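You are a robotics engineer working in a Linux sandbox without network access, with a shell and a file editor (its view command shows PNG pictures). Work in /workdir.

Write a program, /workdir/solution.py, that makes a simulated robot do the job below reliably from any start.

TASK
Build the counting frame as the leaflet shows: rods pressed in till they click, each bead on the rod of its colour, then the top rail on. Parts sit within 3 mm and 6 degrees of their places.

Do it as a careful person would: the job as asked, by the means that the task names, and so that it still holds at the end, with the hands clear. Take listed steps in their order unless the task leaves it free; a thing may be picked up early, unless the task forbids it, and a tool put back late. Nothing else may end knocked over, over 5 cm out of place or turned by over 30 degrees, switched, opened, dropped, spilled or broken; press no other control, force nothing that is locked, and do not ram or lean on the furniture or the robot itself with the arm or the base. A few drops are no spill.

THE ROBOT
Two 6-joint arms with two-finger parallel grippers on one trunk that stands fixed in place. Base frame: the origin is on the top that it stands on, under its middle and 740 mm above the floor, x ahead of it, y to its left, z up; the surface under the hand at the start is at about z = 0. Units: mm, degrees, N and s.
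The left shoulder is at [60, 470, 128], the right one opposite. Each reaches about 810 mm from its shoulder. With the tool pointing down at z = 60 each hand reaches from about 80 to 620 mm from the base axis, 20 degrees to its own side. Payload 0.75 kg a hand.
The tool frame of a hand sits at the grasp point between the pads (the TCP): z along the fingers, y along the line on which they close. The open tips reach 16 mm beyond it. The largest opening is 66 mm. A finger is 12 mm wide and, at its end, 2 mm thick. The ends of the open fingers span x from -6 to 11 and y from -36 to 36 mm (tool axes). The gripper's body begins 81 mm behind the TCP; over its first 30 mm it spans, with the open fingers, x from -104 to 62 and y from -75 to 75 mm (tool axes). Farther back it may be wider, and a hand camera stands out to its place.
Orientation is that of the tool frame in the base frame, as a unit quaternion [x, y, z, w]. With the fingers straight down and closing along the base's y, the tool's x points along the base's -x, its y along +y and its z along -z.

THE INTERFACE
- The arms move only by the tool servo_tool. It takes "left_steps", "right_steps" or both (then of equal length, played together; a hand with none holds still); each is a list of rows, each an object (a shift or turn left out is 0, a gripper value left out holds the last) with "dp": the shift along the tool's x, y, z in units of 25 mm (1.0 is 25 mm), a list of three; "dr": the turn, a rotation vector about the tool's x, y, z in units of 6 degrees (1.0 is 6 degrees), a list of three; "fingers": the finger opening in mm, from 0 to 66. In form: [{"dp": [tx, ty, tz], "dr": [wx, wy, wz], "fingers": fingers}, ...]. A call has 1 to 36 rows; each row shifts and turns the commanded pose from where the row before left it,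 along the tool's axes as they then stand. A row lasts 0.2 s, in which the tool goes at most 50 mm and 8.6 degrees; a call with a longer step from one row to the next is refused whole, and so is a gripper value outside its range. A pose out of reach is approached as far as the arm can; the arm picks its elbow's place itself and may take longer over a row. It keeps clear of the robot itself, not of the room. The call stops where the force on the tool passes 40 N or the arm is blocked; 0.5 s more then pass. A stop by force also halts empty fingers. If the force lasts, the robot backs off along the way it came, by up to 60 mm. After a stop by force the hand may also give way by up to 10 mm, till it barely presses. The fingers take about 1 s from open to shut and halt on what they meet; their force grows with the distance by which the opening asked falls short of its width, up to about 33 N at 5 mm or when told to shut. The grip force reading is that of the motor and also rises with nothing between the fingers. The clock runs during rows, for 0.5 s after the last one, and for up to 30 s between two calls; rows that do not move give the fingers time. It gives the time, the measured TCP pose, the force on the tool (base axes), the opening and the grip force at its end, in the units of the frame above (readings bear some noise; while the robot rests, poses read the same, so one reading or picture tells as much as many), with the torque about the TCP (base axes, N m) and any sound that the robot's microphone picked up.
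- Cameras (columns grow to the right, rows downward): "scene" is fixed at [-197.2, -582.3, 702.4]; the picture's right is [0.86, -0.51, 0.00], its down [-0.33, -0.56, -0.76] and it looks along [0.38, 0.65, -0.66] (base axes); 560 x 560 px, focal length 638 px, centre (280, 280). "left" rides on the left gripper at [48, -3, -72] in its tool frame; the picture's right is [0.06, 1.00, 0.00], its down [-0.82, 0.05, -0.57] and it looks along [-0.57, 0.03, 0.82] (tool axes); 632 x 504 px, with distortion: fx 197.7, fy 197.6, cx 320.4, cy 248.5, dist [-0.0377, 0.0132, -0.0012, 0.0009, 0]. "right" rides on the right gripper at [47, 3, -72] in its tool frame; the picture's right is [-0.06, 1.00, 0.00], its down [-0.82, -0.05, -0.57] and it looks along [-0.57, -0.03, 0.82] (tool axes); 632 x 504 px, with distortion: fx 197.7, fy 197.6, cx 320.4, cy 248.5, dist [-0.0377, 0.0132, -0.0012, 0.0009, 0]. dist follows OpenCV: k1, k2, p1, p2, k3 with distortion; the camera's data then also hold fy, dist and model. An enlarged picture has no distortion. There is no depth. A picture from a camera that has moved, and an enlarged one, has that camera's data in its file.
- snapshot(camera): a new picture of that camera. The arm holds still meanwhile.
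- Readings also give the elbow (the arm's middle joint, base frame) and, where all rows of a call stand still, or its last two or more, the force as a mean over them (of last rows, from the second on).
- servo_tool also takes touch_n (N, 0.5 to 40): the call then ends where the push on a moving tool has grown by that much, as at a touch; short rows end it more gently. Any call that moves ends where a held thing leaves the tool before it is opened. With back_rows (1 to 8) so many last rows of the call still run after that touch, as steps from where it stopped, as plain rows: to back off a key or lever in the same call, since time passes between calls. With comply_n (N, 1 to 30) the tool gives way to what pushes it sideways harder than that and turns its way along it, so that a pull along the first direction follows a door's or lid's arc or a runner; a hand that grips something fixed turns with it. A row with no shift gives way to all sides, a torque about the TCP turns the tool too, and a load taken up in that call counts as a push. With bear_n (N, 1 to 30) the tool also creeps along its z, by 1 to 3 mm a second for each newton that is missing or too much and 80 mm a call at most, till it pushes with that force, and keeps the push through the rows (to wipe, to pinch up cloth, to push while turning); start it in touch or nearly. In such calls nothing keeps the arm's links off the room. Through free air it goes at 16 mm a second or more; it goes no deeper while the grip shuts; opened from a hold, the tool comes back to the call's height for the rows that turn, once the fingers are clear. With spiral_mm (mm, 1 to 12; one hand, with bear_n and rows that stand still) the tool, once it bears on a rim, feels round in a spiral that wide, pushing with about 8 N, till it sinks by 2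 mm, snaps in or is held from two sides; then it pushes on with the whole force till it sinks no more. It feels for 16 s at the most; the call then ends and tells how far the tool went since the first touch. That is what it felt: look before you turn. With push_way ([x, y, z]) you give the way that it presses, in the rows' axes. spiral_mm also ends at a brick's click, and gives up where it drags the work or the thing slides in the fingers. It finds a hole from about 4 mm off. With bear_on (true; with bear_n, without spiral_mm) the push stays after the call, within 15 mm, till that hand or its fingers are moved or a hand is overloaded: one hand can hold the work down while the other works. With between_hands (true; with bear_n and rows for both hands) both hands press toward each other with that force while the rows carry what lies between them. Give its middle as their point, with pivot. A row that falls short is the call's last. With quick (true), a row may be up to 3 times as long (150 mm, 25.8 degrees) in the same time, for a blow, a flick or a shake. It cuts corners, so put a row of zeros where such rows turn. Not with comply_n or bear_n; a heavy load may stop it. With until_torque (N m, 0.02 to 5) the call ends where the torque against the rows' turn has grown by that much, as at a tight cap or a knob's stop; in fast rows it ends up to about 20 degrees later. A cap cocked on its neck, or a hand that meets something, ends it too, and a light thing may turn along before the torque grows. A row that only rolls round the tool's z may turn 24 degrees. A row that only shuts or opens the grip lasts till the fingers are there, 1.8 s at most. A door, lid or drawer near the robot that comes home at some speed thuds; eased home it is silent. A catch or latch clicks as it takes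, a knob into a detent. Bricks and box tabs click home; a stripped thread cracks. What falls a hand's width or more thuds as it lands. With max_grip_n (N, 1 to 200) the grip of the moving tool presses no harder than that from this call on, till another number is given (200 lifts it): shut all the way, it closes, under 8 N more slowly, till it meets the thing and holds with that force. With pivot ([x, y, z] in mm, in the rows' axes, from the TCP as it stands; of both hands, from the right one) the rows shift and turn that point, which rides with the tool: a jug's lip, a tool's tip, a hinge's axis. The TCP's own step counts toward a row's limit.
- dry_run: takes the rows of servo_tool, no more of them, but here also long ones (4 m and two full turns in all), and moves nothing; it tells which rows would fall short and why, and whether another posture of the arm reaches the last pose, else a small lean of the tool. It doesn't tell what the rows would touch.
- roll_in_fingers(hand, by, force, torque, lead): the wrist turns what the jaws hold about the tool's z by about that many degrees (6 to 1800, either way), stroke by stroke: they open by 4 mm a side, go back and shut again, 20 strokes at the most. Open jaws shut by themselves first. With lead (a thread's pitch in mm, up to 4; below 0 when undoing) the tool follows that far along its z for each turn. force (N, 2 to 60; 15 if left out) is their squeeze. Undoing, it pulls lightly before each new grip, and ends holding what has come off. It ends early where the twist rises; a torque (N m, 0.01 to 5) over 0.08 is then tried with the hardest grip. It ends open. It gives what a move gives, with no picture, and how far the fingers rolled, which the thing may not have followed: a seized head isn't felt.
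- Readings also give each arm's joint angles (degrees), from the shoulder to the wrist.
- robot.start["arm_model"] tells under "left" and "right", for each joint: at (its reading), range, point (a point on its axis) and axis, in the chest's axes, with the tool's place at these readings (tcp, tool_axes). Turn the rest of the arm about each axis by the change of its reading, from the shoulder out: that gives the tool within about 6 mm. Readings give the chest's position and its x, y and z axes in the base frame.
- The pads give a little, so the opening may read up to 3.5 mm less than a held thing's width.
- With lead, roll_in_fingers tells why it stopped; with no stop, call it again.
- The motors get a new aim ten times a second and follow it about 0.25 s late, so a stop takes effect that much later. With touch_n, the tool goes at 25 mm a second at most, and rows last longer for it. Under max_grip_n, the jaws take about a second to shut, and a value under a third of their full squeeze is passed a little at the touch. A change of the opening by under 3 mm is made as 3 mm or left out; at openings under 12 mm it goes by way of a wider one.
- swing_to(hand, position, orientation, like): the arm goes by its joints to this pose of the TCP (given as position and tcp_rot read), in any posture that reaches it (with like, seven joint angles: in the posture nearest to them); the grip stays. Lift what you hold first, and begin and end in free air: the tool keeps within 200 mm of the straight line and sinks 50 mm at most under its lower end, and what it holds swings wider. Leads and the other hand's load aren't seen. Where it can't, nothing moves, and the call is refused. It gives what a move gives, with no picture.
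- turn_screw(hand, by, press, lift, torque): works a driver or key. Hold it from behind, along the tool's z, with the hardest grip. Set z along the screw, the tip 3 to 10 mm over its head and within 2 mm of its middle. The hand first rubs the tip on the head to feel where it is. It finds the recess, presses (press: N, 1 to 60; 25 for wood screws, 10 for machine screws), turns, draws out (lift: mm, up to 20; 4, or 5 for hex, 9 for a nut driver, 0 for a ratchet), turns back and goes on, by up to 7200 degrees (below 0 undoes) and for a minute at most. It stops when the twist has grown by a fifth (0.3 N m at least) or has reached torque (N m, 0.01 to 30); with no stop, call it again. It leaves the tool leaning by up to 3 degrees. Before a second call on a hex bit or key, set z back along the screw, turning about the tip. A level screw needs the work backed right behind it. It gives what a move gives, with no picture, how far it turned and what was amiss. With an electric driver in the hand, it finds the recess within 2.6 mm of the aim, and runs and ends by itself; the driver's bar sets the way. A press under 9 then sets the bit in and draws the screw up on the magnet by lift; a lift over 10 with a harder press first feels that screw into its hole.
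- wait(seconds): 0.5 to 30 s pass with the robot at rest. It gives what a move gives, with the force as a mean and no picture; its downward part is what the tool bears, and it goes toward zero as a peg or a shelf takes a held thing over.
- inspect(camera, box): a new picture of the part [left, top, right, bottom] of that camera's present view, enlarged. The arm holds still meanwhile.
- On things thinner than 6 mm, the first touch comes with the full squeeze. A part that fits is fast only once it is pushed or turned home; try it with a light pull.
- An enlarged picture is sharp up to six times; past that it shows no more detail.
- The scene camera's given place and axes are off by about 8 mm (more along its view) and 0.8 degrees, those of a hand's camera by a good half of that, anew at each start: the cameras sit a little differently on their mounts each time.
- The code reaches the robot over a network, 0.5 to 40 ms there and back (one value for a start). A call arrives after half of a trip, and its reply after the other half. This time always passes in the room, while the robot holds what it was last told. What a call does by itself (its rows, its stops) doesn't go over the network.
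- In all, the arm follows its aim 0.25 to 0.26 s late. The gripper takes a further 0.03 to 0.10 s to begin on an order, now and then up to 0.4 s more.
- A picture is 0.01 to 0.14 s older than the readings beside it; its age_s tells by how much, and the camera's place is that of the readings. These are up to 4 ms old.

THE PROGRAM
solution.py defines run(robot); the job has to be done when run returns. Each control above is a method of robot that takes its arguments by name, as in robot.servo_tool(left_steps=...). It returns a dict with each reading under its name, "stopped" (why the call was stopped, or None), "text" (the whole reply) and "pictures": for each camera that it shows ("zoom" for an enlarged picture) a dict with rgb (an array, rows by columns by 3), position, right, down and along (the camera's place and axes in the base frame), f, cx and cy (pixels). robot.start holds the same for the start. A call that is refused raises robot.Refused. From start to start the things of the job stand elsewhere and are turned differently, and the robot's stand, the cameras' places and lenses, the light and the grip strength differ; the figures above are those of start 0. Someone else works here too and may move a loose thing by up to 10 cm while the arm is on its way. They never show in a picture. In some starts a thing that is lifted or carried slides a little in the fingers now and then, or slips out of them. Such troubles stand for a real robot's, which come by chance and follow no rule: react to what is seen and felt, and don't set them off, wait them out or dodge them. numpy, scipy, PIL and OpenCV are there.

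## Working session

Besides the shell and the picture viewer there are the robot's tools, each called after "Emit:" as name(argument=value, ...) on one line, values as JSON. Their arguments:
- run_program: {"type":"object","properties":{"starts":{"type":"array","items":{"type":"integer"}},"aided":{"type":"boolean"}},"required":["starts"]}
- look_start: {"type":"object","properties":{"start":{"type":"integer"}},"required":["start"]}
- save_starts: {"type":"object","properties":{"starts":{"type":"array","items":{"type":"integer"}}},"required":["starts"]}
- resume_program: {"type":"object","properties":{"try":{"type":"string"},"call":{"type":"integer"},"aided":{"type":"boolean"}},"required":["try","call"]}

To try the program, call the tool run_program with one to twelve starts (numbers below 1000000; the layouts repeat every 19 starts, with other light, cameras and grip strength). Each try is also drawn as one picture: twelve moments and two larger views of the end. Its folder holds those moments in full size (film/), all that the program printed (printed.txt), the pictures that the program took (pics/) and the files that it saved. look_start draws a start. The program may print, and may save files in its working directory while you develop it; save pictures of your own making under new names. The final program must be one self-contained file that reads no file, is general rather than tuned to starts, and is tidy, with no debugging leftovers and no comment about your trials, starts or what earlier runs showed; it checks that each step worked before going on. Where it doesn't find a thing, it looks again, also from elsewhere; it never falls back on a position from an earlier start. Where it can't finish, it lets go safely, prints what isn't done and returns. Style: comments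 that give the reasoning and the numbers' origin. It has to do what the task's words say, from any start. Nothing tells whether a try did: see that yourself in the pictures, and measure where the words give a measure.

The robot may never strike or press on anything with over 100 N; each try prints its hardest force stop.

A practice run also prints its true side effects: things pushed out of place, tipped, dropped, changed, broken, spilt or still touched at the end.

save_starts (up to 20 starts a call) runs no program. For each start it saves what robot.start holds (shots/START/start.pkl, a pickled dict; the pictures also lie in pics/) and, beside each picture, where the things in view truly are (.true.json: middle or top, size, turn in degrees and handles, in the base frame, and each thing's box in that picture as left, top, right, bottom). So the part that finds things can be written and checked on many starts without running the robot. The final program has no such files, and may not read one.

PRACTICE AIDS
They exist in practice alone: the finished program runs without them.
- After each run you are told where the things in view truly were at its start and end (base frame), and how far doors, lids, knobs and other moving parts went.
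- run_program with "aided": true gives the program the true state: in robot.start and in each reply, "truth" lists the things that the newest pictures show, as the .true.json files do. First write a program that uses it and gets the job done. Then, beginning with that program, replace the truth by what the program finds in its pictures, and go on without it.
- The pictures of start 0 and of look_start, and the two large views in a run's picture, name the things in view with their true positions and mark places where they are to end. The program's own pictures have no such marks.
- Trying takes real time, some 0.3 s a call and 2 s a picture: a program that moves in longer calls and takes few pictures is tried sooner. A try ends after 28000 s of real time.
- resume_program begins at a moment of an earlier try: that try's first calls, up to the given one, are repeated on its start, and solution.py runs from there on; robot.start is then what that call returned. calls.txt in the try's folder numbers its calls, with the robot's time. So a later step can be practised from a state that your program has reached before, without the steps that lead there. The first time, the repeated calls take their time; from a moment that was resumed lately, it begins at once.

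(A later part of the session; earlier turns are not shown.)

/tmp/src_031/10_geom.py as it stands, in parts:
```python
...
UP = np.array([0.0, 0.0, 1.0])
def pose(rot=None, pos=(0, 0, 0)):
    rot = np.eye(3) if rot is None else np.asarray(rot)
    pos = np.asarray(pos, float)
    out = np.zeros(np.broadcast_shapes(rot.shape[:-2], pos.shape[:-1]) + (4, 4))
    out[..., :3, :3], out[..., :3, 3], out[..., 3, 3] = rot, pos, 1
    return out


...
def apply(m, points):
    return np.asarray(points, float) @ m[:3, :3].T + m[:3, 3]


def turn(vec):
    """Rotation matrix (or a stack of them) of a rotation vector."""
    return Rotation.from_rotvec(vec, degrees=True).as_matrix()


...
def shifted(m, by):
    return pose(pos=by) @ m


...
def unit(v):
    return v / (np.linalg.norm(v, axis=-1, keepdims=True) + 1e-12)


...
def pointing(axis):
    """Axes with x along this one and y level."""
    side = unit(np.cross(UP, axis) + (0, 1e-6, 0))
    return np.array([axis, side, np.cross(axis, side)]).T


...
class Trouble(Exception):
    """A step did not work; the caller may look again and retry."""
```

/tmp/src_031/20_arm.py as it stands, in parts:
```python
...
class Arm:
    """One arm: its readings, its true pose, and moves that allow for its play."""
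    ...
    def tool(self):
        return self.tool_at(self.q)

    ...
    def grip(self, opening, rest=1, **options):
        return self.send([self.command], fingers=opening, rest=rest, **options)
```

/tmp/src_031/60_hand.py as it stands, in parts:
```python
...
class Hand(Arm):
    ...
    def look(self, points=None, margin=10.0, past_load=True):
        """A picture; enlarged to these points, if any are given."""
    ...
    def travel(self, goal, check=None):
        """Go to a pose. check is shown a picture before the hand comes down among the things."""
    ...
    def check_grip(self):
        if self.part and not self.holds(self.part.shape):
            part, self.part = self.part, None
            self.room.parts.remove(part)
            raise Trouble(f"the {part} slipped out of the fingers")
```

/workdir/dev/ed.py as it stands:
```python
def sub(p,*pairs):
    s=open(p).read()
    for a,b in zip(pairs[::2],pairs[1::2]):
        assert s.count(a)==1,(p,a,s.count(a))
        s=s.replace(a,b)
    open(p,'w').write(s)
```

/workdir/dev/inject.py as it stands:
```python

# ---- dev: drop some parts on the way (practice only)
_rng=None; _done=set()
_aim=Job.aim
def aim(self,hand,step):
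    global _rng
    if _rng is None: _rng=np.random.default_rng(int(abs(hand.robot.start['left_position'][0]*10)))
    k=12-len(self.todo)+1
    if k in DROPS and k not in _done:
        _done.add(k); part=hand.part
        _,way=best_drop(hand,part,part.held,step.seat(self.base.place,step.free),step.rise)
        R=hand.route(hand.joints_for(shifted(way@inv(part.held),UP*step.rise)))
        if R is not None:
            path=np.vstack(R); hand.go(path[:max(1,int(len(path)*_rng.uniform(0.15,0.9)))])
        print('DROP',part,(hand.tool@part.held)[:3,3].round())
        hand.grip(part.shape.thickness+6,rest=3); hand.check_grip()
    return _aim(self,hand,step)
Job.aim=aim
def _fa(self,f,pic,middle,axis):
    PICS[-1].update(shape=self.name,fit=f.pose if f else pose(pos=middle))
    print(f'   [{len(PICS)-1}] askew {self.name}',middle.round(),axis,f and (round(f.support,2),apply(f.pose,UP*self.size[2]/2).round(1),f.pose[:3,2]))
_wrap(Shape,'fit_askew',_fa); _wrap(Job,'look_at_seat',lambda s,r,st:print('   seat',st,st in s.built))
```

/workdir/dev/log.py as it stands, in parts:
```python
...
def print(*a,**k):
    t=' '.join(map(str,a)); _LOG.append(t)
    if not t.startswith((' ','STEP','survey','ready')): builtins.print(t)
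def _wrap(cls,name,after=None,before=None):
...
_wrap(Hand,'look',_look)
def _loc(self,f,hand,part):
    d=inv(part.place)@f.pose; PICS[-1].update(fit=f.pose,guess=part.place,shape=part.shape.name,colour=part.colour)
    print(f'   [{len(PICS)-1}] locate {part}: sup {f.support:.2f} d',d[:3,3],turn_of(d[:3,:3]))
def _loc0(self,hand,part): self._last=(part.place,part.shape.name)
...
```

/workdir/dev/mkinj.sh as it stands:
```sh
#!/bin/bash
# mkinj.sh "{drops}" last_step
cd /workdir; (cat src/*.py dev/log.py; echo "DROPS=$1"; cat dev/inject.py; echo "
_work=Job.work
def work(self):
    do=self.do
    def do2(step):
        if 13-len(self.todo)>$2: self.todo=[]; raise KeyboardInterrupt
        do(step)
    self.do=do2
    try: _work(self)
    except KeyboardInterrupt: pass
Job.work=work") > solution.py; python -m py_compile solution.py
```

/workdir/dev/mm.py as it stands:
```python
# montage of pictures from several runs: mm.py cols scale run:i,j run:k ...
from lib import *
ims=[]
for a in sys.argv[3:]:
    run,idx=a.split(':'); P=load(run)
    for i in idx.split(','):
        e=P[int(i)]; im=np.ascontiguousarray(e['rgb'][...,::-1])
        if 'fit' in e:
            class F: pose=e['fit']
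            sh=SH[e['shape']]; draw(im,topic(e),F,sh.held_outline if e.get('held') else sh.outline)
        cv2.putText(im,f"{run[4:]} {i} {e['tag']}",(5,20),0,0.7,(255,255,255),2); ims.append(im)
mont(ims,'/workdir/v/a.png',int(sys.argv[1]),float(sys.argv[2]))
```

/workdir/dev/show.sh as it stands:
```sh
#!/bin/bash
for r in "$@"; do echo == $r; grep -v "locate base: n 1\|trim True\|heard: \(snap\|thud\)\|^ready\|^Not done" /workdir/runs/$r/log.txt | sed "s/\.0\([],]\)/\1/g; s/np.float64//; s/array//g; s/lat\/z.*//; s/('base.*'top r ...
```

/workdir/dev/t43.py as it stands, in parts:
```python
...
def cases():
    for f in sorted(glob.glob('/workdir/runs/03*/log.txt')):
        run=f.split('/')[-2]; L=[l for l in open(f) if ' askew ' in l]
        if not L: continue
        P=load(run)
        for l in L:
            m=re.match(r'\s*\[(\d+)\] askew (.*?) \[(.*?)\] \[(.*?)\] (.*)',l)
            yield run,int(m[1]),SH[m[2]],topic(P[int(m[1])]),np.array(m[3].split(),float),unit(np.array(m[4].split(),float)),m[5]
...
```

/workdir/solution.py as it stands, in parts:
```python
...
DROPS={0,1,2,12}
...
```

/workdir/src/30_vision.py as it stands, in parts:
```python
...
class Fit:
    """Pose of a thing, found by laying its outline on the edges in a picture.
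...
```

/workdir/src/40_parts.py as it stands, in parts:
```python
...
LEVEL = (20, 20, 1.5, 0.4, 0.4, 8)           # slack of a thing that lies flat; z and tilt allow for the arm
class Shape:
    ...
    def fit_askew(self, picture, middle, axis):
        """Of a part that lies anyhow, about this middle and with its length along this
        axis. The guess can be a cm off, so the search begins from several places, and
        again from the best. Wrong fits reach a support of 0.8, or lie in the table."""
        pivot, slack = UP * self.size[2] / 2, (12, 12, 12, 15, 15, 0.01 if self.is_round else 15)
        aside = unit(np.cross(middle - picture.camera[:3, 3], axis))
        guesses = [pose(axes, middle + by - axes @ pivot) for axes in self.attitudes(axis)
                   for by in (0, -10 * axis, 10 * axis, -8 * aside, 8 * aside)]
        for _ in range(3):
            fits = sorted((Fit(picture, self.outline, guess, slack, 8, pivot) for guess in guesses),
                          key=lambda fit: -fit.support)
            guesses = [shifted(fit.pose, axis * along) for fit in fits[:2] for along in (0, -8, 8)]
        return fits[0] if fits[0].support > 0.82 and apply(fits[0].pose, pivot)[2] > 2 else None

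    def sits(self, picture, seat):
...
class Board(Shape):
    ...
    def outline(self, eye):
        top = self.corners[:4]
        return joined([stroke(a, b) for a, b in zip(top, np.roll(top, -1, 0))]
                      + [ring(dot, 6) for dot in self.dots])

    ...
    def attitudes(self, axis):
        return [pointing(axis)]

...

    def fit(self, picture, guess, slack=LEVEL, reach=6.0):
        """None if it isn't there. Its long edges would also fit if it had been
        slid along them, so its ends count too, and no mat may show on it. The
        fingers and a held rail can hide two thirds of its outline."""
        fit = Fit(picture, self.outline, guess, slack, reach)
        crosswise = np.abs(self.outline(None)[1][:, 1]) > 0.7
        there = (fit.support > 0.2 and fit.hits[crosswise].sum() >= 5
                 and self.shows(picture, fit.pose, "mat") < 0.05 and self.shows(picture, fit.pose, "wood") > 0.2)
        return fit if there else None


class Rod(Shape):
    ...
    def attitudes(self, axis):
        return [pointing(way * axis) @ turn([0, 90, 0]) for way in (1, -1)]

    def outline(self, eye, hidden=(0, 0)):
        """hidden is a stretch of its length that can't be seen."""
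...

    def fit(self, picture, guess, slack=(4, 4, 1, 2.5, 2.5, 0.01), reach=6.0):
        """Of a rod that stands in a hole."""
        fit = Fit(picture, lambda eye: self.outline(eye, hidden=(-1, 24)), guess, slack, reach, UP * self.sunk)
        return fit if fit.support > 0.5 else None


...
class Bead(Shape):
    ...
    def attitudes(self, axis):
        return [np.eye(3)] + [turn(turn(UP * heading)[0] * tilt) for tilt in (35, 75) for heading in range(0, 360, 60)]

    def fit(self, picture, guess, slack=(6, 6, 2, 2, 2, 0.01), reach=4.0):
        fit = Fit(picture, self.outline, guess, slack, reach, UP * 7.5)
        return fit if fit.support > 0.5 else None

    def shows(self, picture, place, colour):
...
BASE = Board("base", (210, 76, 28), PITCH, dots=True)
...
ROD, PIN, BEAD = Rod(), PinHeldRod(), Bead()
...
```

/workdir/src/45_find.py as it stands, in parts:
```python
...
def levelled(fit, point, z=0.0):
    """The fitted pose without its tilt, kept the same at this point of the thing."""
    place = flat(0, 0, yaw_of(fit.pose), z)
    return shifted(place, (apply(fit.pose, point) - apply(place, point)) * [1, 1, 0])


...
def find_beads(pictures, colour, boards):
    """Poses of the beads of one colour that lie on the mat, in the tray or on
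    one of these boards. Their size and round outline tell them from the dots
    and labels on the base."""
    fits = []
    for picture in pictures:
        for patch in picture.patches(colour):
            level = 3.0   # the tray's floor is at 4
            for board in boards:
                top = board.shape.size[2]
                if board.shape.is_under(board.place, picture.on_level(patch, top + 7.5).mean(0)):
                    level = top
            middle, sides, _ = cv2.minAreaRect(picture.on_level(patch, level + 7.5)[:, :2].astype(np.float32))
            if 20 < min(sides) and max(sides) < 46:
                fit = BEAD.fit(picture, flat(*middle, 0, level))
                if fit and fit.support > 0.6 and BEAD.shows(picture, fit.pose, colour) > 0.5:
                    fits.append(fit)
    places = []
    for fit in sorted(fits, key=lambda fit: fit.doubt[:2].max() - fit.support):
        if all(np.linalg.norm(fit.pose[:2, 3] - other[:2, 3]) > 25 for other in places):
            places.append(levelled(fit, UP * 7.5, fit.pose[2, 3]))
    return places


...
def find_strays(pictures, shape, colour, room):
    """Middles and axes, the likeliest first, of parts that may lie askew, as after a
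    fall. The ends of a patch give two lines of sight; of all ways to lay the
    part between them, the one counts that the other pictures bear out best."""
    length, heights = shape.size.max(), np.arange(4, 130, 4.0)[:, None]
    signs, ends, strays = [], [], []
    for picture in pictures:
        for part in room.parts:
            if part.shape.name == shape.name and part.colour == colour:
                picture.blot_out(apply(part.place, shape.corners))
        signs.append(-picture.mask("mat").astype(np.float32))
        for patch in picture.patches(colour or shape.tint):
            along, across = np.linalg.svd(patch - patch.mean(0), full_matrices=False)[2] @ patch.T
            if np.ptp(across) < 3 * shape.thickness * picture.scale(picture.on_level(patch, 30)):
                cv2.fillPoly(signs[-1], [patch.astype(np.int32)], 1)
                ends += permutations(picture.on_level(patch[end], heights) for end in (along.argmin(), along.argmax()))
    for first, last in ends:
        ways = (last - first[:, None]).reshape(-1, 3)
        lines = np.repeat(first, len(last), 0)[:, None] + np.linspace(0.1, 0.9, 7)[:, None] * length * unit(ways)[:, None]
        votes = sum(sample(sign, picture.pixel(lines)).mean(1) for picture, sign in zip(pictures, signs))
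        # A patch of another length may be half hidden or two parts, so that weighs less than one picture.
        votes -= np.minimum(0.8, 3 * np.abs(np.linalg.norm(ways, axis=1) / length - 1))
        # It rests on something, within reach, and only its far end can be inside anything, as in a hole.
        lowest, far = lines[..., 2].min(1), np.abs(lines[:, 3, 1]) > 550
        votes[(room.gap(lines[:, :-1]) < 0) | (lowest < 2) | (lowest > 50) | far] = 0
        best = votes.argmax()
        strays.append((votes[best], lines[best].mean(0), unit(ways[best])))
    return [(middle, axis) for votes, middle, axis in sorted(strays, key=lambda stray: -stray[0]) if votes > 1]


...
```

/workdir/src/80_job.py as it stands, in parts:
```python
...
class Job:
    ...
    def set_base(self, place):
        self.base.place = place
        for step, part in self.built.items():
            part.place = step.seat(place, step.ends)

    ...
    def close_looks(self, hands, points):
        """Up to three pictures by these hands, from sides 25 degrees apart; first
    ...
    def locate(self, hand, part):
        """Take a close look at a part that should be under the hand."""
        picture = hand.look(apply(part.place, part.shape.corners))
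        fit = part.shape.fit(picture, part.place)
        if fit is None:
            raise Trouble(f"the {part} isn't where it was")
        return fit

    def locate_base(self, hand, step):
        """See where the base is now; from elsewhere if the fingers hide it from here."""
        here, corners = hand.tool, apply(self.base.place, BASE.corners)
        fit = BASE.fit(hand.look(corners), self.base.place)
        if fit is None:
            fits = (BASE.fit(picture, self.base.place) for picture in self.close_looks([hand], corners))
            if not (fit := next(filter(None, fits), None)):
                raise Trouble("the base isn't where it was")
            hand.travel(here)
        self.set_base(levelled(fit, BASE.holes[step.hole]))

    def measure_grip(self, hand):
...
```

```bash
cd /workdir; export PYTHONPATH=dev:$PYTHONPATH; W=200 dev/show.sh 034_start5 | grep -v "^STEP\|grip:\|lower" | tail -48;  W=200 dev/show.sh 034_start20 | grep -v "^STEP\|grip:\|lower" | head -50
```

```text
== 034_start5
survey: [, ('rod', [350, 267, 7]), ('rod', [375, 310, 7]), ('rod', [399, 354, 7]), ]
  pick rod left lean 0 at [350.28 266.61   7.  ] [ 35.   4. 110.   3.  67. -67.]
   [24] locate rod: sup 1.00 d [-0.18 -0.12  0.04] [ 0.06 -0.23 -0.  ]
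DROP rod [316.  31. 153.]
Looking again: the rod slipped out of the fingers.
   seat rod at the red dot True
survey: [, ('rod', [375, 311, 7]), ('rod', [399, 355, 7]), ]
  pick rod left lean 0 at [315.24  29.82   8.  ] [60. 32. 62.  3. 88.  6.]
   [41] locate rod: sup 0.98 d [-0.67  0.51  0.65] [-0.16  0.35 -0.  ]
   [43] locate rod: sup 0.97 d [ 0.08 -0.16  0.14] [-0.01 -0.08  0.  ]
  pick rod left lean 0 at [399.14 354.54   7.  ] [ 19.   5. 109.   3.  68.  67.]
   [44] locate rod: sup 0.98 d [-0.75 -0.04  0.01] [-0.08  0.12 -0.  ]
DROP rod [378. 173. 161.]
Looking again: the rod slipped out of the fingers.
   seat rod at the blue dot False
   [61] askew rod [344. 146.  16.] [-0.3   0.95  0.  ] None
   [62] askew rod [344. 146.  16.] [-0.3   0.95  0.  ] ((0.98), ([343.2, 146. ,  18.2]), ([ 0.31, -0.95,  0.  ]))
survey: [, ('rod', [373, 312, 7]), ('rod', [324, 205, 18])]
  pick rod left lean 0 at [372.85 311.66   7.  ] [ 27.   3. 111.   3.  67.   0.]
   [63] locate rod: sup 0.93 d [ 0.18 -0.12  0.1 ] [-0.09 -0.24 -0.  ]
   [68] locate rod: sup 1.00 d [0.06 0.09 0.22] [ 0.21 -0.08  0.  ]
  pick rod right lean 30 at [323.86 204.9   17.92] [ 57.  61.  48.  66.  46. -90.]
Looking again: the rod isn't where it was.
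   seat rod at the yellow dot False
   [87] askew rod [344. 151.  14.] [-0.31  0.95  0.03] None
   [88] askew rod [344. 151.  14.] [-0.31  0.95  0.03] ((0.99), ([343.3, 145.9,  18.4]), ([ 0.31, -0.95,  0.01]))
survey: [, ('rod', [324, 205, 18])]
  pick rod right lean 30 at [323.91 204.83  18.05] [ 57.  61.  48.  66.  46. -90.]
Looking again: the rod isn't where it was.
   seat rod at the yellow dot False
   [107] askew rod [345. 151.  14.] [-0.34  0.94  0.03] None
   [108] askew rod [345. 151.  14.] [-0.34  0.94  0.03] ((0.98), ([343.2, 145.8,  18.2]), ([ 0.31, -0.95,  0.01]))
survey: [, ('rod', [324, 205, 18])]
  pick rod right lean 30 at [323.78 204.68  17.89] [ 57.  61.  48.  66.  46. -90.]
Looking again: the rod isn't where it was.
   seat rod at the yellow dot False
   [127] askew rod [344. 153.  16.] [-0.3   0.95 -0.  ] None
   [128] askew rod [344. 153.  16.] [-0.3   0.95 -0.  ] ((0.99), ([343.3, 146. ,  18.4]), ([ 0.31, -0.95,  0.01]))
survey: [, ('rod', [324, 205, 18])]
  pick rod right lean 30 at [323.94 204.86  18.1 ] [ 57.  61.  48.  66.  46. -90.]
Looking again: the rod isn't where it was.
   seat rod at the yellow dot False
   [147] askew rod [345. 153.  14.] [-0.32  0.95  0.03] None
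   [148] askew rod [345. 153.  14.] [-0.32  0.95  0.03] ((0.99), ([343.1, 146.3,  18.3]), ([ 0.31, -0.95,  0.  ]))
survey: [, ('rod', [324, 205, 18])]
  pick rod right lean 30 at [323.65 205.14  18.21] [ 57.  61.  48.  66.  46. -90.]
Looking again: the rod isn't where it was.
== 034_start20
survey: [, ('rod', [368, 120, 7]), ('rod', [379, 168, 7]), ('rod', [391, 217, 7]), ]
  pick rod left lean 0 at [367.53 119.94   7.  ] [ 49.  24.  81.  -3.  77. -38.]
   [24] locate rod: sup 1.00 d [-0.93  0.25  0.46] [-0.13  0.3   0.  ]
DROP rod [254.  24. 131.]
Looking again: the rod slipped out of the fingers.
   seat rod at the red dot False
   [41] askew rod [-165. -109.   20.] [-0.98 -0.03  0.2 ] None
   [42] askew rod [-165. -109.   20.] [-0.98 -0.03  0.2 ] None
   [43] askew rod [-165. -109.   20.] [-0.98 -0.03  0.2 ] None
   [44] askew rod [261.  16.  66.] [ 0.27 -0.25 -0.93] None
   [45] askew rod [261.  16.  66.] [ 0.27 -0.25 -0.93] ((0.84), ([254.9,  24.3,  77.9]), ([-0.07, -0.03, -1.  ]))
survey: [, ('rod', [379, 168, 7]), ('rod', [391, 217, 7]), ('rod', [259, 26, 140])]
  pick rod right lean 120 at [258.95  25.86 139.77] [  49.   52.   59.   58.   94. -114.]
   [47] locate rod: sup 0.62 d [-3.68  4.42  0.03] [ 2.87  0.39 -0.  ]
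  pick rod right lean 40 at [130. -13.   5.] [  72.    8.  146.  144.   30. -163.]
Looking again: the rod isn't where it was.
   seat rod at the red dot False
   [68] askew rod [115. -62.   4.] [-0.03 -1.    0.  ] ((0.99), ([115.1, -58.8,   4.7]), ([ 0.05,  1.  , -0.03]))
survey: [, ('rod', [380, 168, 7]), ('rod', [392, 217, 7]), ('rod', [112, -121, 7])]
  pick rod left lean 0 at [379.61 168.19   7.  ] [ 44.  19.  89.  -3.  74. -43.]
   [69] locate rod: sup 1.00 d [-1.23  0.15  0.34] [-0.11  0.18 -0.  ]
   [74] locate rod: sup 1.00 d [0.17 0.14 0.3 ] [ 0.16 -0.24  0.  ]
  pick rod left lean 0 at [391.62 216.73   7.  ] [38. 15. 95. -3. 72. -4.]
   [75] locate rod: sup 0.98 d [-1.02  0.98  0.36] [-0.05  0.27  0.  ]
DROP rod [392. 219. 124.]
Looking again: the rod slipped out of the fingers.
   seat rod at the blue dot False
   [92] askew rod [116. -61.   4.] [-0.05 -1.    0.  ] None
   [93] askew rod [116. -61.   4.] [-0.05 -1.    0.  ] ((0.99), ([115.1, -58.4,   4.8]), ([ 0.05,  1.  , -0.03]))
survey: [, ('rod', [391, 217, 7]), ('rod', [112, -120, 7])]
  pick rod left lean 0 at [391.12 217.13   7.  ] [38. 15. 95. -3. 72. -4.]
Looking again: the rod isn't where it was.
   seat rod at the blue dot False
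   [111] askew rod [117. -60.   4.] [-0.03 -1.    0.  ] None
   [112] askew rod [117. -60.   4.] [-0.03 -1.    0.  ] ((1.0), ([115.1, -58.9,   4.6]), ([ 0.05,  1.  , -0.04]))
   [113] askew rod [396. 221.  66.] [-0.05 -0.09 -0.99] ((0.91), ([392.9, 221.6,  74.2]), ([-0.07,  0.08,  0.99]))
survey: [, ('rod', [112, -121, 7]), ('rod', [397, 216, 13])]
  pick rod left lean 0 at [397.17 216.45  12.59] [ 36.  10. 101.  -1.  65.  -4.]
   [114] locate rod: sup 0.98 d [-2.52 -2.66 -0.63] [-3.02  3.44  0.  ]
   [119] locate rod: sup 1.00 d [0.34 0.22 0.33] [ 0.19 -0.19 -0.  ]
  pick rod right lean 80 at [ 112.03 -120.78    6.93] [ 75.  23. 100.  10.  74. 158.]
   [121] locate rod: sup 0.54 d [-8.08  1.71 -0.  ] [ 0.23 -0.58  0.  ]
   trim False [0.76 0.4  6.09] [-0.41 -1.06 -1.78]
  pick rod right lean 60 at [155. -13.   5.] [ 71.   7. 132.  38.  18. -59.]
   [125] locate rod: sup 0.99 d [-1.03  5.13 -1.16] [-0.01  0.58  0.  ]
DROP rod [282.  81. 171.]
Looking again: the rod slipped out of the fingers.
   seat rod at the yellow dot False
   [142] askew rod [373.  41.   8.] [-0.91  0.4   0.06] ((0.99), ([374.1,  39.5,   5.2]), ([ 0.91, -0.41, -0.01]))
```

```bash
cd /workdir; export PYTHONPATH=dev:$PYTHONPATH; python dev/mm.py 4 0.7 034_start5:69,70,71,62 034_start20:44,45,47,121; sed -n '/pick rod right lean 120/,/isn.t where/p' runs/034_start20/log.txt | cut -c1-200 | head -12
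```

```text
  pick rod right lean 120 at [258.95  25.86 139.77] [  49.   52.   59.   58.   94. -114.]
   [47] locate rod: sup 0.62 d [-3.68  4.42  0.03] [ 2.87  0.39 -0.  ]
   trim True [-0.39 -0.51 -1.07] [-0.38 -0.2   0.  ]
   [49] grip: sup 0.75 d [4.16 0.14 0.77] [0.65 2.33 0.  ] tip [0.83 1.07 0.85] w 8.8 g 21.9
   lower 5.5 click False F [ 1.3  0.8 11.3] lat/z/Fz/est: 2.2/6/6/2 2.2/5/6/4 2.1/5/9/6 2.3/5/11/8 tilt [-0.93 -0.21 -0.33]
  pick rod right lean 40 at [130. -13.   5.] [  72.    8.  146.  144.   30. -163.]
Looking again: the rod isn't where it was.
```

View /workdir/v/a.png

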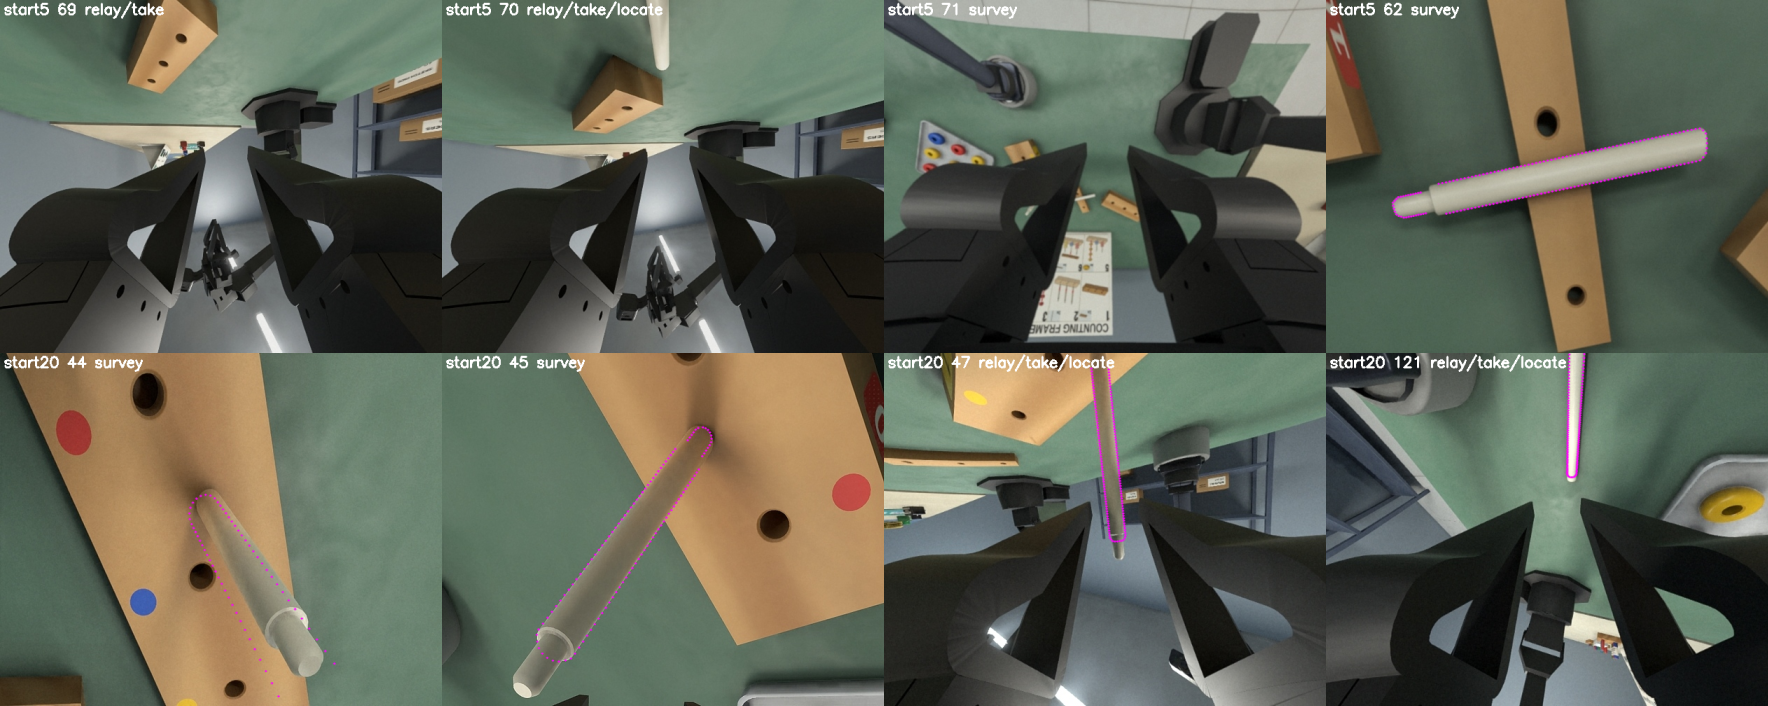

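```bash
cd /workdir; export PYTHONPATH=dev:$PYTHONPATH; for s in rod "top rail" bead; do echo $s; grep -h "locate.*$s: sup" runs/033*/log.txt runs/023*/log.txt | sed 's/.*sup //' | cut -c1-4 | sort | head -12 | tr '\n' ' '; echo; done; python - <<'E'
from ed import sub
sub('src/40_parts.py',
'''        aside = unit(np.cross(middle - picture.camera[:3, 3], axis))
        guesses = [pose(axes, middle + by - axes @ pivot) for axes in self.attitudes(axis)
                   for by in (0, -10 * axis, 10 * axis, -8 * aside, 8 * aside)]
        for _ in range(3):
            fits = sorted((Fit(picture, self.outline, guess, slack, 8, pivot) for guess in guesses),
                          key=lambda fit: -fit.support)
            guesses = [shifted(fit.pose, axis * along) for fit in fits[:2] for along in (0, -8, 8)]
        return fits[0] if fits[0].support > 0.82 and apply(fits[0].pose, pivot)[2] > 2 else None
''','''        aside, fits = unit(np.cross(middle - picture.camera[:3, 3], axis)), []
        for axes in self.attitudes(axis):
            guess = pose(axes, middle - axes @ pivot)
            for way in (aside, axis, axis):
                fits.append(max((Fit(picture, self.outline, shifted(guess, way * by), slack, 8, pivot)
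                                 for by in (0, -7, 7, -14, 14)), key=lambda fit: fit.support))
                guess = fits[-1].pose
        fit = max(fits, key=lambda fit: fit.support)
        return fit if fit.support > 0.82 and apply(fit.pose, pivot)[2] > 2 else None
''')
sub('src/45_find.py','''lines[..., 2].min(1), np.abs(lines[:, 3, 1]) > 550''','''lines[..., 2].min(1), (lines[:, 3, 0] < -100) | (np.abs(lines[:, 3, 1]) > 550)''',
'''It rests on something, within reach, and''','''It rests on something on the mat, and''')
sub('src/80_job.py',
'''        """Take a close look at a part that should be under the hand."""
        picture = hand.look(apply(part.place, part.shape.corners))
        fit = part.shape.fit(picture, part.place)
        if fit is None:
            raise Trouble(f"the {part} isn't where it was")
        return fit

    def locate_base(self, hand, step):
        """See where the base is now; from elsewhere if the fingers hide it from here."""
        here, corners = hand.tool, apply(self.base.place, BASE.corners)
        fit = BASE.fit(hand.look(corners), self.base.place)
        if fit is None:
            fits = (BASE.fit(picture, self.base.place) for picture in self.close_looks([hand], corners))
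            if not (fit := next(filter(None, fits), None)):
                raise Trouble("the base isn't where it was")
            hand.travel(here)
        self.set_base(levelled(fit, BASE.holes[step.hole]))
''','''        """Take a close look at a part that should be under the hand; from elsewhere
        if it can't be made out from here."""
        here, corners = hand.tool, apply(part.place, part.shape.corners)
        fit = part.shape.fit(hand.look(corners), part.place)
        if fit is None:
            fits = (part.shape.fit(picture, part.place) for picture in self.close_looks([hand], corners))
            if not (fit := next(filter(None, fits), None)):
                raise Trouble(f"the {part} isn't where it was")
            hand.travel(here)
        return fit

    def locate_base(self, hand, step):
        self.set_base(levelled(self.locate(hand, self.base), BASE.holes[step.hole]))
''')
sub('dev/log.py',"def _loc(self,f,hand,part):\n","def _loc(self,f,hand,part):\n    if part.shape is BASE: return\n")
E
cat > dev/t47.py <<'E'
from t43 import *
for run,i,sh,p,mid,ax,old in cases():
    if abs(mid[1])>500 or mid[0]<-60: continue
    t=time.time(); f=sh.fit_askew(p,mid,ax)
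    print(run,i,sh.name,old.replace('np.float64','').replace('array','')[:60].strip(),'->',f and (round(float(f.support),2),apply(f.pose,UP*sh.size[2]/2).round(0).tolist(),f.pose[:3,2].round(2).tolist()),'%.1fs'%(time.time()-t))
E
python dev/t47.py | cut -c1-150 | grep -v "^030"
```

```text
rod
0.86 0.87 0.90 0.91 0.92 0.92 0.92 0.92 0.93 0.93 0.93 0.93 
top rail
0.58 0.76 0.79 0.81 0.81 0.81 0.83 0.84 0.85 0.86 0.88 0.88 
bead
0.89 0.89 0.90 0.92 0.92 0.92 0.92 0.92 0.92 0.92 0.93 0.93 
031_start17 39 rod ((0.99), ([341.5, 131. ,  19.6]), ([-0.75, -0.59, -0.3 ])) -> (0.99, [341.0, 131.0, 20.0], [-0.75, -0.59, -0.31]) 1.7s
031_start17 61 rod ((0.98), ([341.2, 132. ,  19.7]), ([-0.75, -0.6 , -0.27])) -> (0.98, [341.0, 132.0, 20.0], [-0.75, -0.6, -0.27]) 1.7s
031_start17 62 rod ((0.88), ([334.2, 269.5,  32.5]), ([ 0.84,  0.55, -0.01])) -> (0.87, [334.0, 270.0, 33.0], [0.84, 0.55, -0.01]) 1.4s
031_start17 90 rod ((0.94), ([133.5,  -0. ,  63.3]), ([-0.01, -0.  ,  1.  ])) -> (0.87, [133.0, -0.0, 63.0], [-0.01, -0.0, 1.0]) 1.4s
031_start5 62 rod ((0.79), ([ 66.2, 101.9,  -6.3]), ([-0.25, -0.96,  0.16])) -> None 1.6s
031_start5 63 rod None -> None 1.4s
031_start5 64 rod ((0.68), ([ 74.5, 128.6,  -6.3]), ([0.25, 0.97, 0.05])) -> None 1.3s
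031_start5 65 rod None -> None 1.4s
031_start5 86 rod None -> None 1.5s
031_start5 102 rod None -> None 1.5s
031_start8 39 rod None -> None 1.7s
031_start8 40 rod None -> None 1.7s
031_start8 41 rod ((0.78), ([379.5, 204.7,  24.6]), ([-0.97,  0.06,  0.23])) -> (0.99, [396.0, 204.0, 20.0], [0.96, -0.06, -0.26]) 1.8s
031_start8 63 rod ((0.81), ([326. , 280.1,  27.2]), ([-0.51, -0.86,  0.05])) -> (0.94, [329.0, 284.0, 27.0], [-0.51, -0.86, 0.05]) 1.9s
031_start8 64 rod ((0.76), ([320.1, 270.4,  28.1]), ([-0.51, -0.86,  0.04])) -> (0.94, [328.0, 284.0, 28.0], [-0.51, -0.86, 0.03]) 1.9s
031_start8 80 rod ((0.92), ([328.1, 285.5,  31.2]), ([-0.51, -0.86,  0.02])) -> (0.94, [328.0, 284.0, 28.0], [-0.51, -0.86, 0.04]) 2.1s
031_start8 81 rod None -> None 2.0s
031_start8 108 rod None -> None 2.0s
031_start8 125 rod None -> None 2.0s
031_start8 142 rod None -> None 1.9s
031_start8 158 rod None -> None 1.8s
032_start3 94 bead None -> None 11.1s
032_start3 95 bead None -> None 10.5s
032_start3 96 bead ((0.91), ([112.3, -18.4,  19.8]), ([-0.96, -0.29,  0.02])) -> (0.88, [112.0, -18.0, 19.0], [-0.96, -0.29, 0.02]) 10.9s
032_start3 119 bead None -> None 11.7s
032_start3 120 bead None -> None 11.2s
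032_start3 121 bead ((0.88), ([112.4, -18.1,  19.2]), ([-0.96, -0.29,  0.02])) -> (0.88, [112.0, -18.0, 20.0], [-0.96, -0.29, 0.02]) 11.0s
032_start3 138 bead None -> None 10.7s
032_start3 139 bead ((0.86), ([113.1, -18.1,  20.2]), ([-0.96, -0.29,  0.01])) -> (0.91, [113.0, -18.0, 20.0], [-0.96, -0.29, 0.02]) 11.1s
032_start3 156 bead None -> None 10.5s
032_start3 157 bead ((0.83), ([113. , -18.1,  20.2]), ([-0.96, -0.29,  0.01])) -> (0.86, [113.0, -18.0, 20.0], [-0.96, -0.29, 0.01]) 10.0s
032_start3 174 bead ((0.84), ([113.7, -17.9,  19.7]), ([0.96, 0.28, 0.01])) -> (0.84, [114.0, -18.0, 20.0], [0.96, 0.28, 0.01]) 10.5s
032_start5 100 bead ((0.99), ([ 197.2, -137.3,   20. ]), ([ 0.3 , -0.19,  0.93]) -> (1.0, [197.0, -137.0, 20.0], [0.31, -0.19, 0.93]) 9.9s
032_start5 131 bead ((1.0), ([299.5, -39.3,   9.3]), ([-0., -0.,  1.])) -> (1.0, [299.0, -39.0, 9.0], [-0.0, -0.0, 1.0]) 10.0s
034_start13 47 rod ((0.96), ([425. , 309.6,  88.7]), ([0.02, 0.01, 1.  ])) -> (0.96, [425.0, 310.0, 89.0], [0.02, 0.01, 1.0]) 1.3s
034_start13 71 rod ((0.98), ([281.8, 287.2,   4.4]), ([-0.34,  0.94,  0.02])) -> (0.98, [282.0, 287.0, 4.0], [-0.34, 0.94, 0.02]) 1.4s
034_start13 72 rod ((0.92), ([423.3, 309.9,  89.6]), ([0.01, 0.01, 1.  ])) -> (0.92, [423.0, 310.0, 90.0], [0.01, 0.01, 1.0]) 1.3s
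034_start13 97 rod ((0.94), ([228.2, 146.2,  61.7]), ([-0.  ,  0.01,  1.  ])) -> (0.94, [228.0, 146.0, 62.0], [-0.0, 0.01, 1.0]) 1.3s
034_start20 44 rod None -> None 1.5s
034_start20 45 rod ((0.84), ([254.9,  24.3,  77.9]), ([-0.07, -0.03, -1.  ])) -> None 1.6s
034_start20 68 rod ((0.99), ([115.1, -58.8,   4.7]), ([ 0.05,  1.  , -0.03])) -> (0.99, [115.0, -59.0, 5.0], [0.05, 1.0, -0.03]) 1.4s
034_start20 92 rod None -> (0.94, [115.0, -61.0, 5.0], [0.05, 1.0, -0.01]) 1.5s
034_start20 93 rod ((0.99), ([115.1, -58.4,   4.8]), ([ 0.05,  1.  , -0.03])) -> (0.99, [115.0, -58.0, 5.0], [0.05, 1.0, -0.03]) 1.5s
034_start20 111 rod None -> (0.95, [115.0, -62.0, 4.0], [0.04, 1.0, -0.01]) 1.6s
034_start20 112 rod ((1.0), ([115.1, -58.9,   4.6]), ([ 0.05,  1.  , -0.04])) -> (1.0, [115.0, -59.0, 5.0], [0.05, 1.0, -0.03]) 1.6s
034_start20 113 rod ((0.91), ([392.9, 221.6,  74.2]), ([-0.07,  0.08,  0.99])) -> (0.92, [393.0, 222.0, 74.0], [-0.07, 0.08, 0.99]) 1.5s
034_start20 142 rod ((0.99), ([374.1,  39.5,   5.2]), ([ 0.91, -0.41, -0.01])) -> (0.99, [374.0, 40.0, 5.0], [0.91, -0.41, -0.01]) 1.4s
034_start5 61 rod None -> None 1.5s
034_start5 62 rod ((0.98), ([343.2, 146. ,  18.2]), ([ 0.31, -0.95,  0.  ])) -> (0.99, [343.0, 146.0, 18.0], [0.31, -0.95, 0.0]) 1.3s
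034_start5 87 rod None -> None 1.5s
034_start5 88 rod ((0.99), ([343.3, 145.9,  18.4]), ([ 0.31, -0.95,  0.01])) -> (0.99, [343.0, 146.0, 18.0], [0.31, -0.95, 0.01]) 1.3s
034_start5 107 rod None -> None 1.4s
034_start5 108 rod ((0.98), ([343.2, 145.8,  18.2]), ([ 0.31, -0.95,  0.01])) -> (0.98, [343.0, 146.0, 18.0], [0.31, -0.95, 0.0]) 1.4s
034_start5 127 rod None -> None 1.6s
034_start5 128 rod ((0.99), ([343.3, 146. ,  18.4]), ([ 0.31, -0.95,  0.01])) -> (0.99, [343.0, 146.0, 18.0], [0.31, -0.95, 0.01]) 1.6s
034_start5 147 rod None -> None 1.6s
034_start5 148 rod ((0.99), ([343.1, 146.3,  18.3]), ([ 0.31, -0.95,  0.  ])) -> (0.99, [343.0, 146.0, 18.0], [0.31, -0.95, 0.0]) 1.4s
034_start8 41 rod ((0.94), ([361. , 156. ,   2.8]), ([ 0.19, -0.98, -0.02])) -> (0.92, [361.0, 156.0, 2.0], [0.19, -0.98, -0.02]) 1.7s
034_start8 65 rod ((0.93), ([360.9, 156.2,   2.8]), ([ 0.18, -0.98,  0.  ])) -> (0.93, [361.0, 156.0, 3.0], [0.18, -0.98, 0.0]) 1.7s
034_start8 94 rod ((0.99), ([307.8,  27.7,  33.3]), ([-0.74, -0.67,  0.  ])) -> (0.92, [308.0, 27.0, 34.0], [-0.75, -0.66, -0.03]) 1.7s
```

```bash
cd /workdir; export PYTHONPATH=dev:$PYTHONPATH; python - <<'E'
from ed import sub
sub('src/40_parts.py',
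'''        return [pointing(way * axis) @ turn([0, 90, 0]) for way in (1, -1)]''',
'''        return [np.eye(3)] + [pointing(way * axis) @ turn([0, 90, 0]) for way in (1, -1)]''',
'''            for way in (aside, axis, axis):''','''            for way in (aside, axis) * 2:''',
'''for tilt in (35, 75) for heading in range(0, 360, 60)]''','''for tilt in (30, 80) for heading in range(0, 360, 72)]''',
'''    def fit(self, picture, guess, slack=(4, 4, 1, 2.5, 2.5, 0.01), reach=6.0):
        """Of a rod that stands in a hole."""
        fit = Fit(picture, lambda eye: self.outline(eye, hidden=(-1, 24)), guess, slack, reach, UP * self.sunk)
        return fit if fit.support > 0.5 else None
''','''    def fit(self, picture, guess):
        """Its foot may be in a hole."""
        fit = Fit(picture, lambda eye: self.outline(eye, hidden=(-1, 24)), guess, (4, 4, 1, 2.5, 2.5, 0.01), 6,
                  UP * self.sunk)
        return fit if fit.support > 0.7 else None
''',
'''    def fit(self, picture, guess, slack=(6, 6, 2, 2, 2, 0.01), reach=4.0):
        fit = Fit(picture, self.outline, guess, slack, reach, UP * 7.5)
        return fit if fit.support > 0.5 else None
''','''    def fit(self, picture, guess):
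        fit = Fit(picture, self.outline, guess, (6, 6, 2, 2, 2, 0.01), 4, UP * 7.5)
        return fit if fit.support > 0.6 else None
''',
'''    def fit(self, picture, guess, slack=LEVEL, reach=6.0):''','''    def fit(self, picture, guess):''',
'''        fit = Fit(picture, self.outline, guess, slack, reach)
        crosswise''','''        fit = Fit(picture, self.outline, guess, LEVEL, 6)
        crosswise''')
sub('src/45_find.py','''if fit and fit.support > 0.6 and BEAD.shows''','''if fit and BEAD.shows''')
E
grep -n "\.fit(" src/*.py; sed -i 's/if abs(mid\[1\])>500 or mid\[0\]<-60: continue/if abs(mid[1])>500 or mid[0]<-60 or (sh is ROD and abs(ax[2])<.8) or run<"031": continue/' dev/t47.py;  python dev/t47.py | cut -c1-150
```

```text
src/40_parts.py:57:        return self.fit(picture, seat) is not None
src/45_find.py:25:            if (fit := board.fit(picture, guess @ flat(along, 0, 0)))]
src/45_find.py:44:                fit = BEAD.fit(picture, flat(*middle, 0, level))
src/80_job.py:159:        fit = part.shape.fit(hand.look(corners), part.place)
src/80_job.py:161:            fits = (part.shape.fit(picture, part.place) for picture in self.close_looks([hand], corners))
031_start17 90 rod ((0.94), ([133.5,  -0. ,  63.3]), ([-0.01, -0.  ,  1.  ])) -> (0.88, [133.0, -0.0, 63.0], [-0.01, -0.0, 1.0]) 3.0s
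031_start5 63 rod None -> None 3.2s
031_start5 86 rod None -> (0.9, [312.0, 48.0, 71.0], [-0.03, -0.05, 1.0]) 3.0s
031_start5 102 rod None -> (0.91, [312.0, 48.0, 71.0], [-0.03, -0.05, 1.0]) 2.9s
032_start3 94 bead None -> None 12.2s
032_start3 95 bead None -> None 10.9s
032_start3 96 bead ((0.91), ([112.3, -18.4,  19.8]), ([-0.96, -0.29,  0.02])) -> (0.89, [112.0, -19.0, 20.0], [-0.96, -0.29, 0.02]) 11.2s
032_start3 119 bead None -> None 12.8s
032_start3 120 bead None -> None 13.0s
032_start3 121 bead ((0.88), ([112.4, -18.1,  19.2]), ([-0.96, -0.29,  0.02])) -> (0.86, [112.0, -19.0, 20.0], [-0.96, -0.28, 0.02]) 12.3s
032_start3 138 bead None -> (0.83, [114.0, -18.0, 19.0], [0.96, 0.28, 0.02]) 13.0s
032_start3 139 bead ((0.86), ([113.1, -18.1,  20.2]), ([-0.96, -0.29,  0.01])) -> (0.89, [113.0, -18.0, 20.0], [-0.96, -0.29, 0.01]) 11.9s
032_start3 156 bead None -> None 13.2s
032_start3 157 bead ((0.83), ([113. , -18.1,  20.2]), ([-0.96, -0.29,  0.01])) -> (0.88, [113.0, -18.0, 20.0], [-0.96, -0.29, 0.02]) 14.5s
032_start3 174 bead ((0.84), ([113.7, -17.9,  19.7]), ([0.96, 0.28, 0.01])) -> None 14.4s
032_start5 100 bead ((0.99), ([ 197.2, -137.3,   20. ]), ([ 0.3 , -0.19,  0.93]) -> (1.0, [197.0, -137.0, 20.0], [0.31, -0.19, 0.93]) 11.3s
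032_start5 131 bead ((1.0), ([299.5, -39.3,   9.3]), ([-0., -0.,  1.])) -> (1.0, [299.0, -39.0, 9.0], [-0.0, -0.0, 1.0]) 13.5s
034_start13 47 rod ((0.96), ([425. , 309.6,  88.7]), ([0.02, 0.01, 1.  ])) -> (0.96, [425.0, 310.0, 89.0], [0.02, 0.01, 1.0]) 3.5s
034_start13 72 rod ((0.92), ([423.3, 309.9,  89.6]), ([0.01, 0.01, 1.  ])) -> (0.93, [423.0, 310.0, 89.0], [0.02, 0.01, 1.0]) 3.7s
034_start13 97 rod ((0.94), ([228.2, 146.2,  61.7]), ([-0.  ,  0.01,  1.  ])) -> (0.94, [228.0, 146.0, 62.0], [-0.0, 0.01, 1.0]) 3.4s
034_start20 44 rod None -> None 4.0s
034_start20 45 rod ((0.84), ([254.9,  24.3,  77.9]), ([-0.07, -0.03, -1.  ])) -> (0.96, [257.0, 25.0, 91.0], [0.02, -0.0, 1.0]) 4.1s
034_start20 113 rod ((0.91), ([392.9, 221.6,  74.2]), ([-0.07,  0.08,  0.99])) -> (0.92, [393.0, 222.0, 74.0], [-0.07, 0.08, 0.99]) 3.8s
```

```bash
cd /workdir; cat >> dev/inject.py <<'E'
_JOB=[]
_wrap(Job,'__init__',lambda s,r,*a:_JOB.append(s))
_lower=Arm.lower
def lower(self,goal,point,force,short=0.0):
    k=13-len(_JOB[0].todo)
    def drop(k):
        if k in DROPS and k not in _done and 'thread' in CTX and 'aim' not in CTX:
            _done.add(k); print('DROP',k,self.part,(self.tool@self.part.held)[:3,3].round())
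            self.grip(self.part.shape.thickness+8,rest=3); self.check_grip()
    drop(k+100); r=_lower(self,goal,point,force,short); drop(k+200); return r
Arm.lower=lower
E
dev/mkinj.sh "{100,201,103,204,107,110,112}" 12
```

```text
(no output)
```

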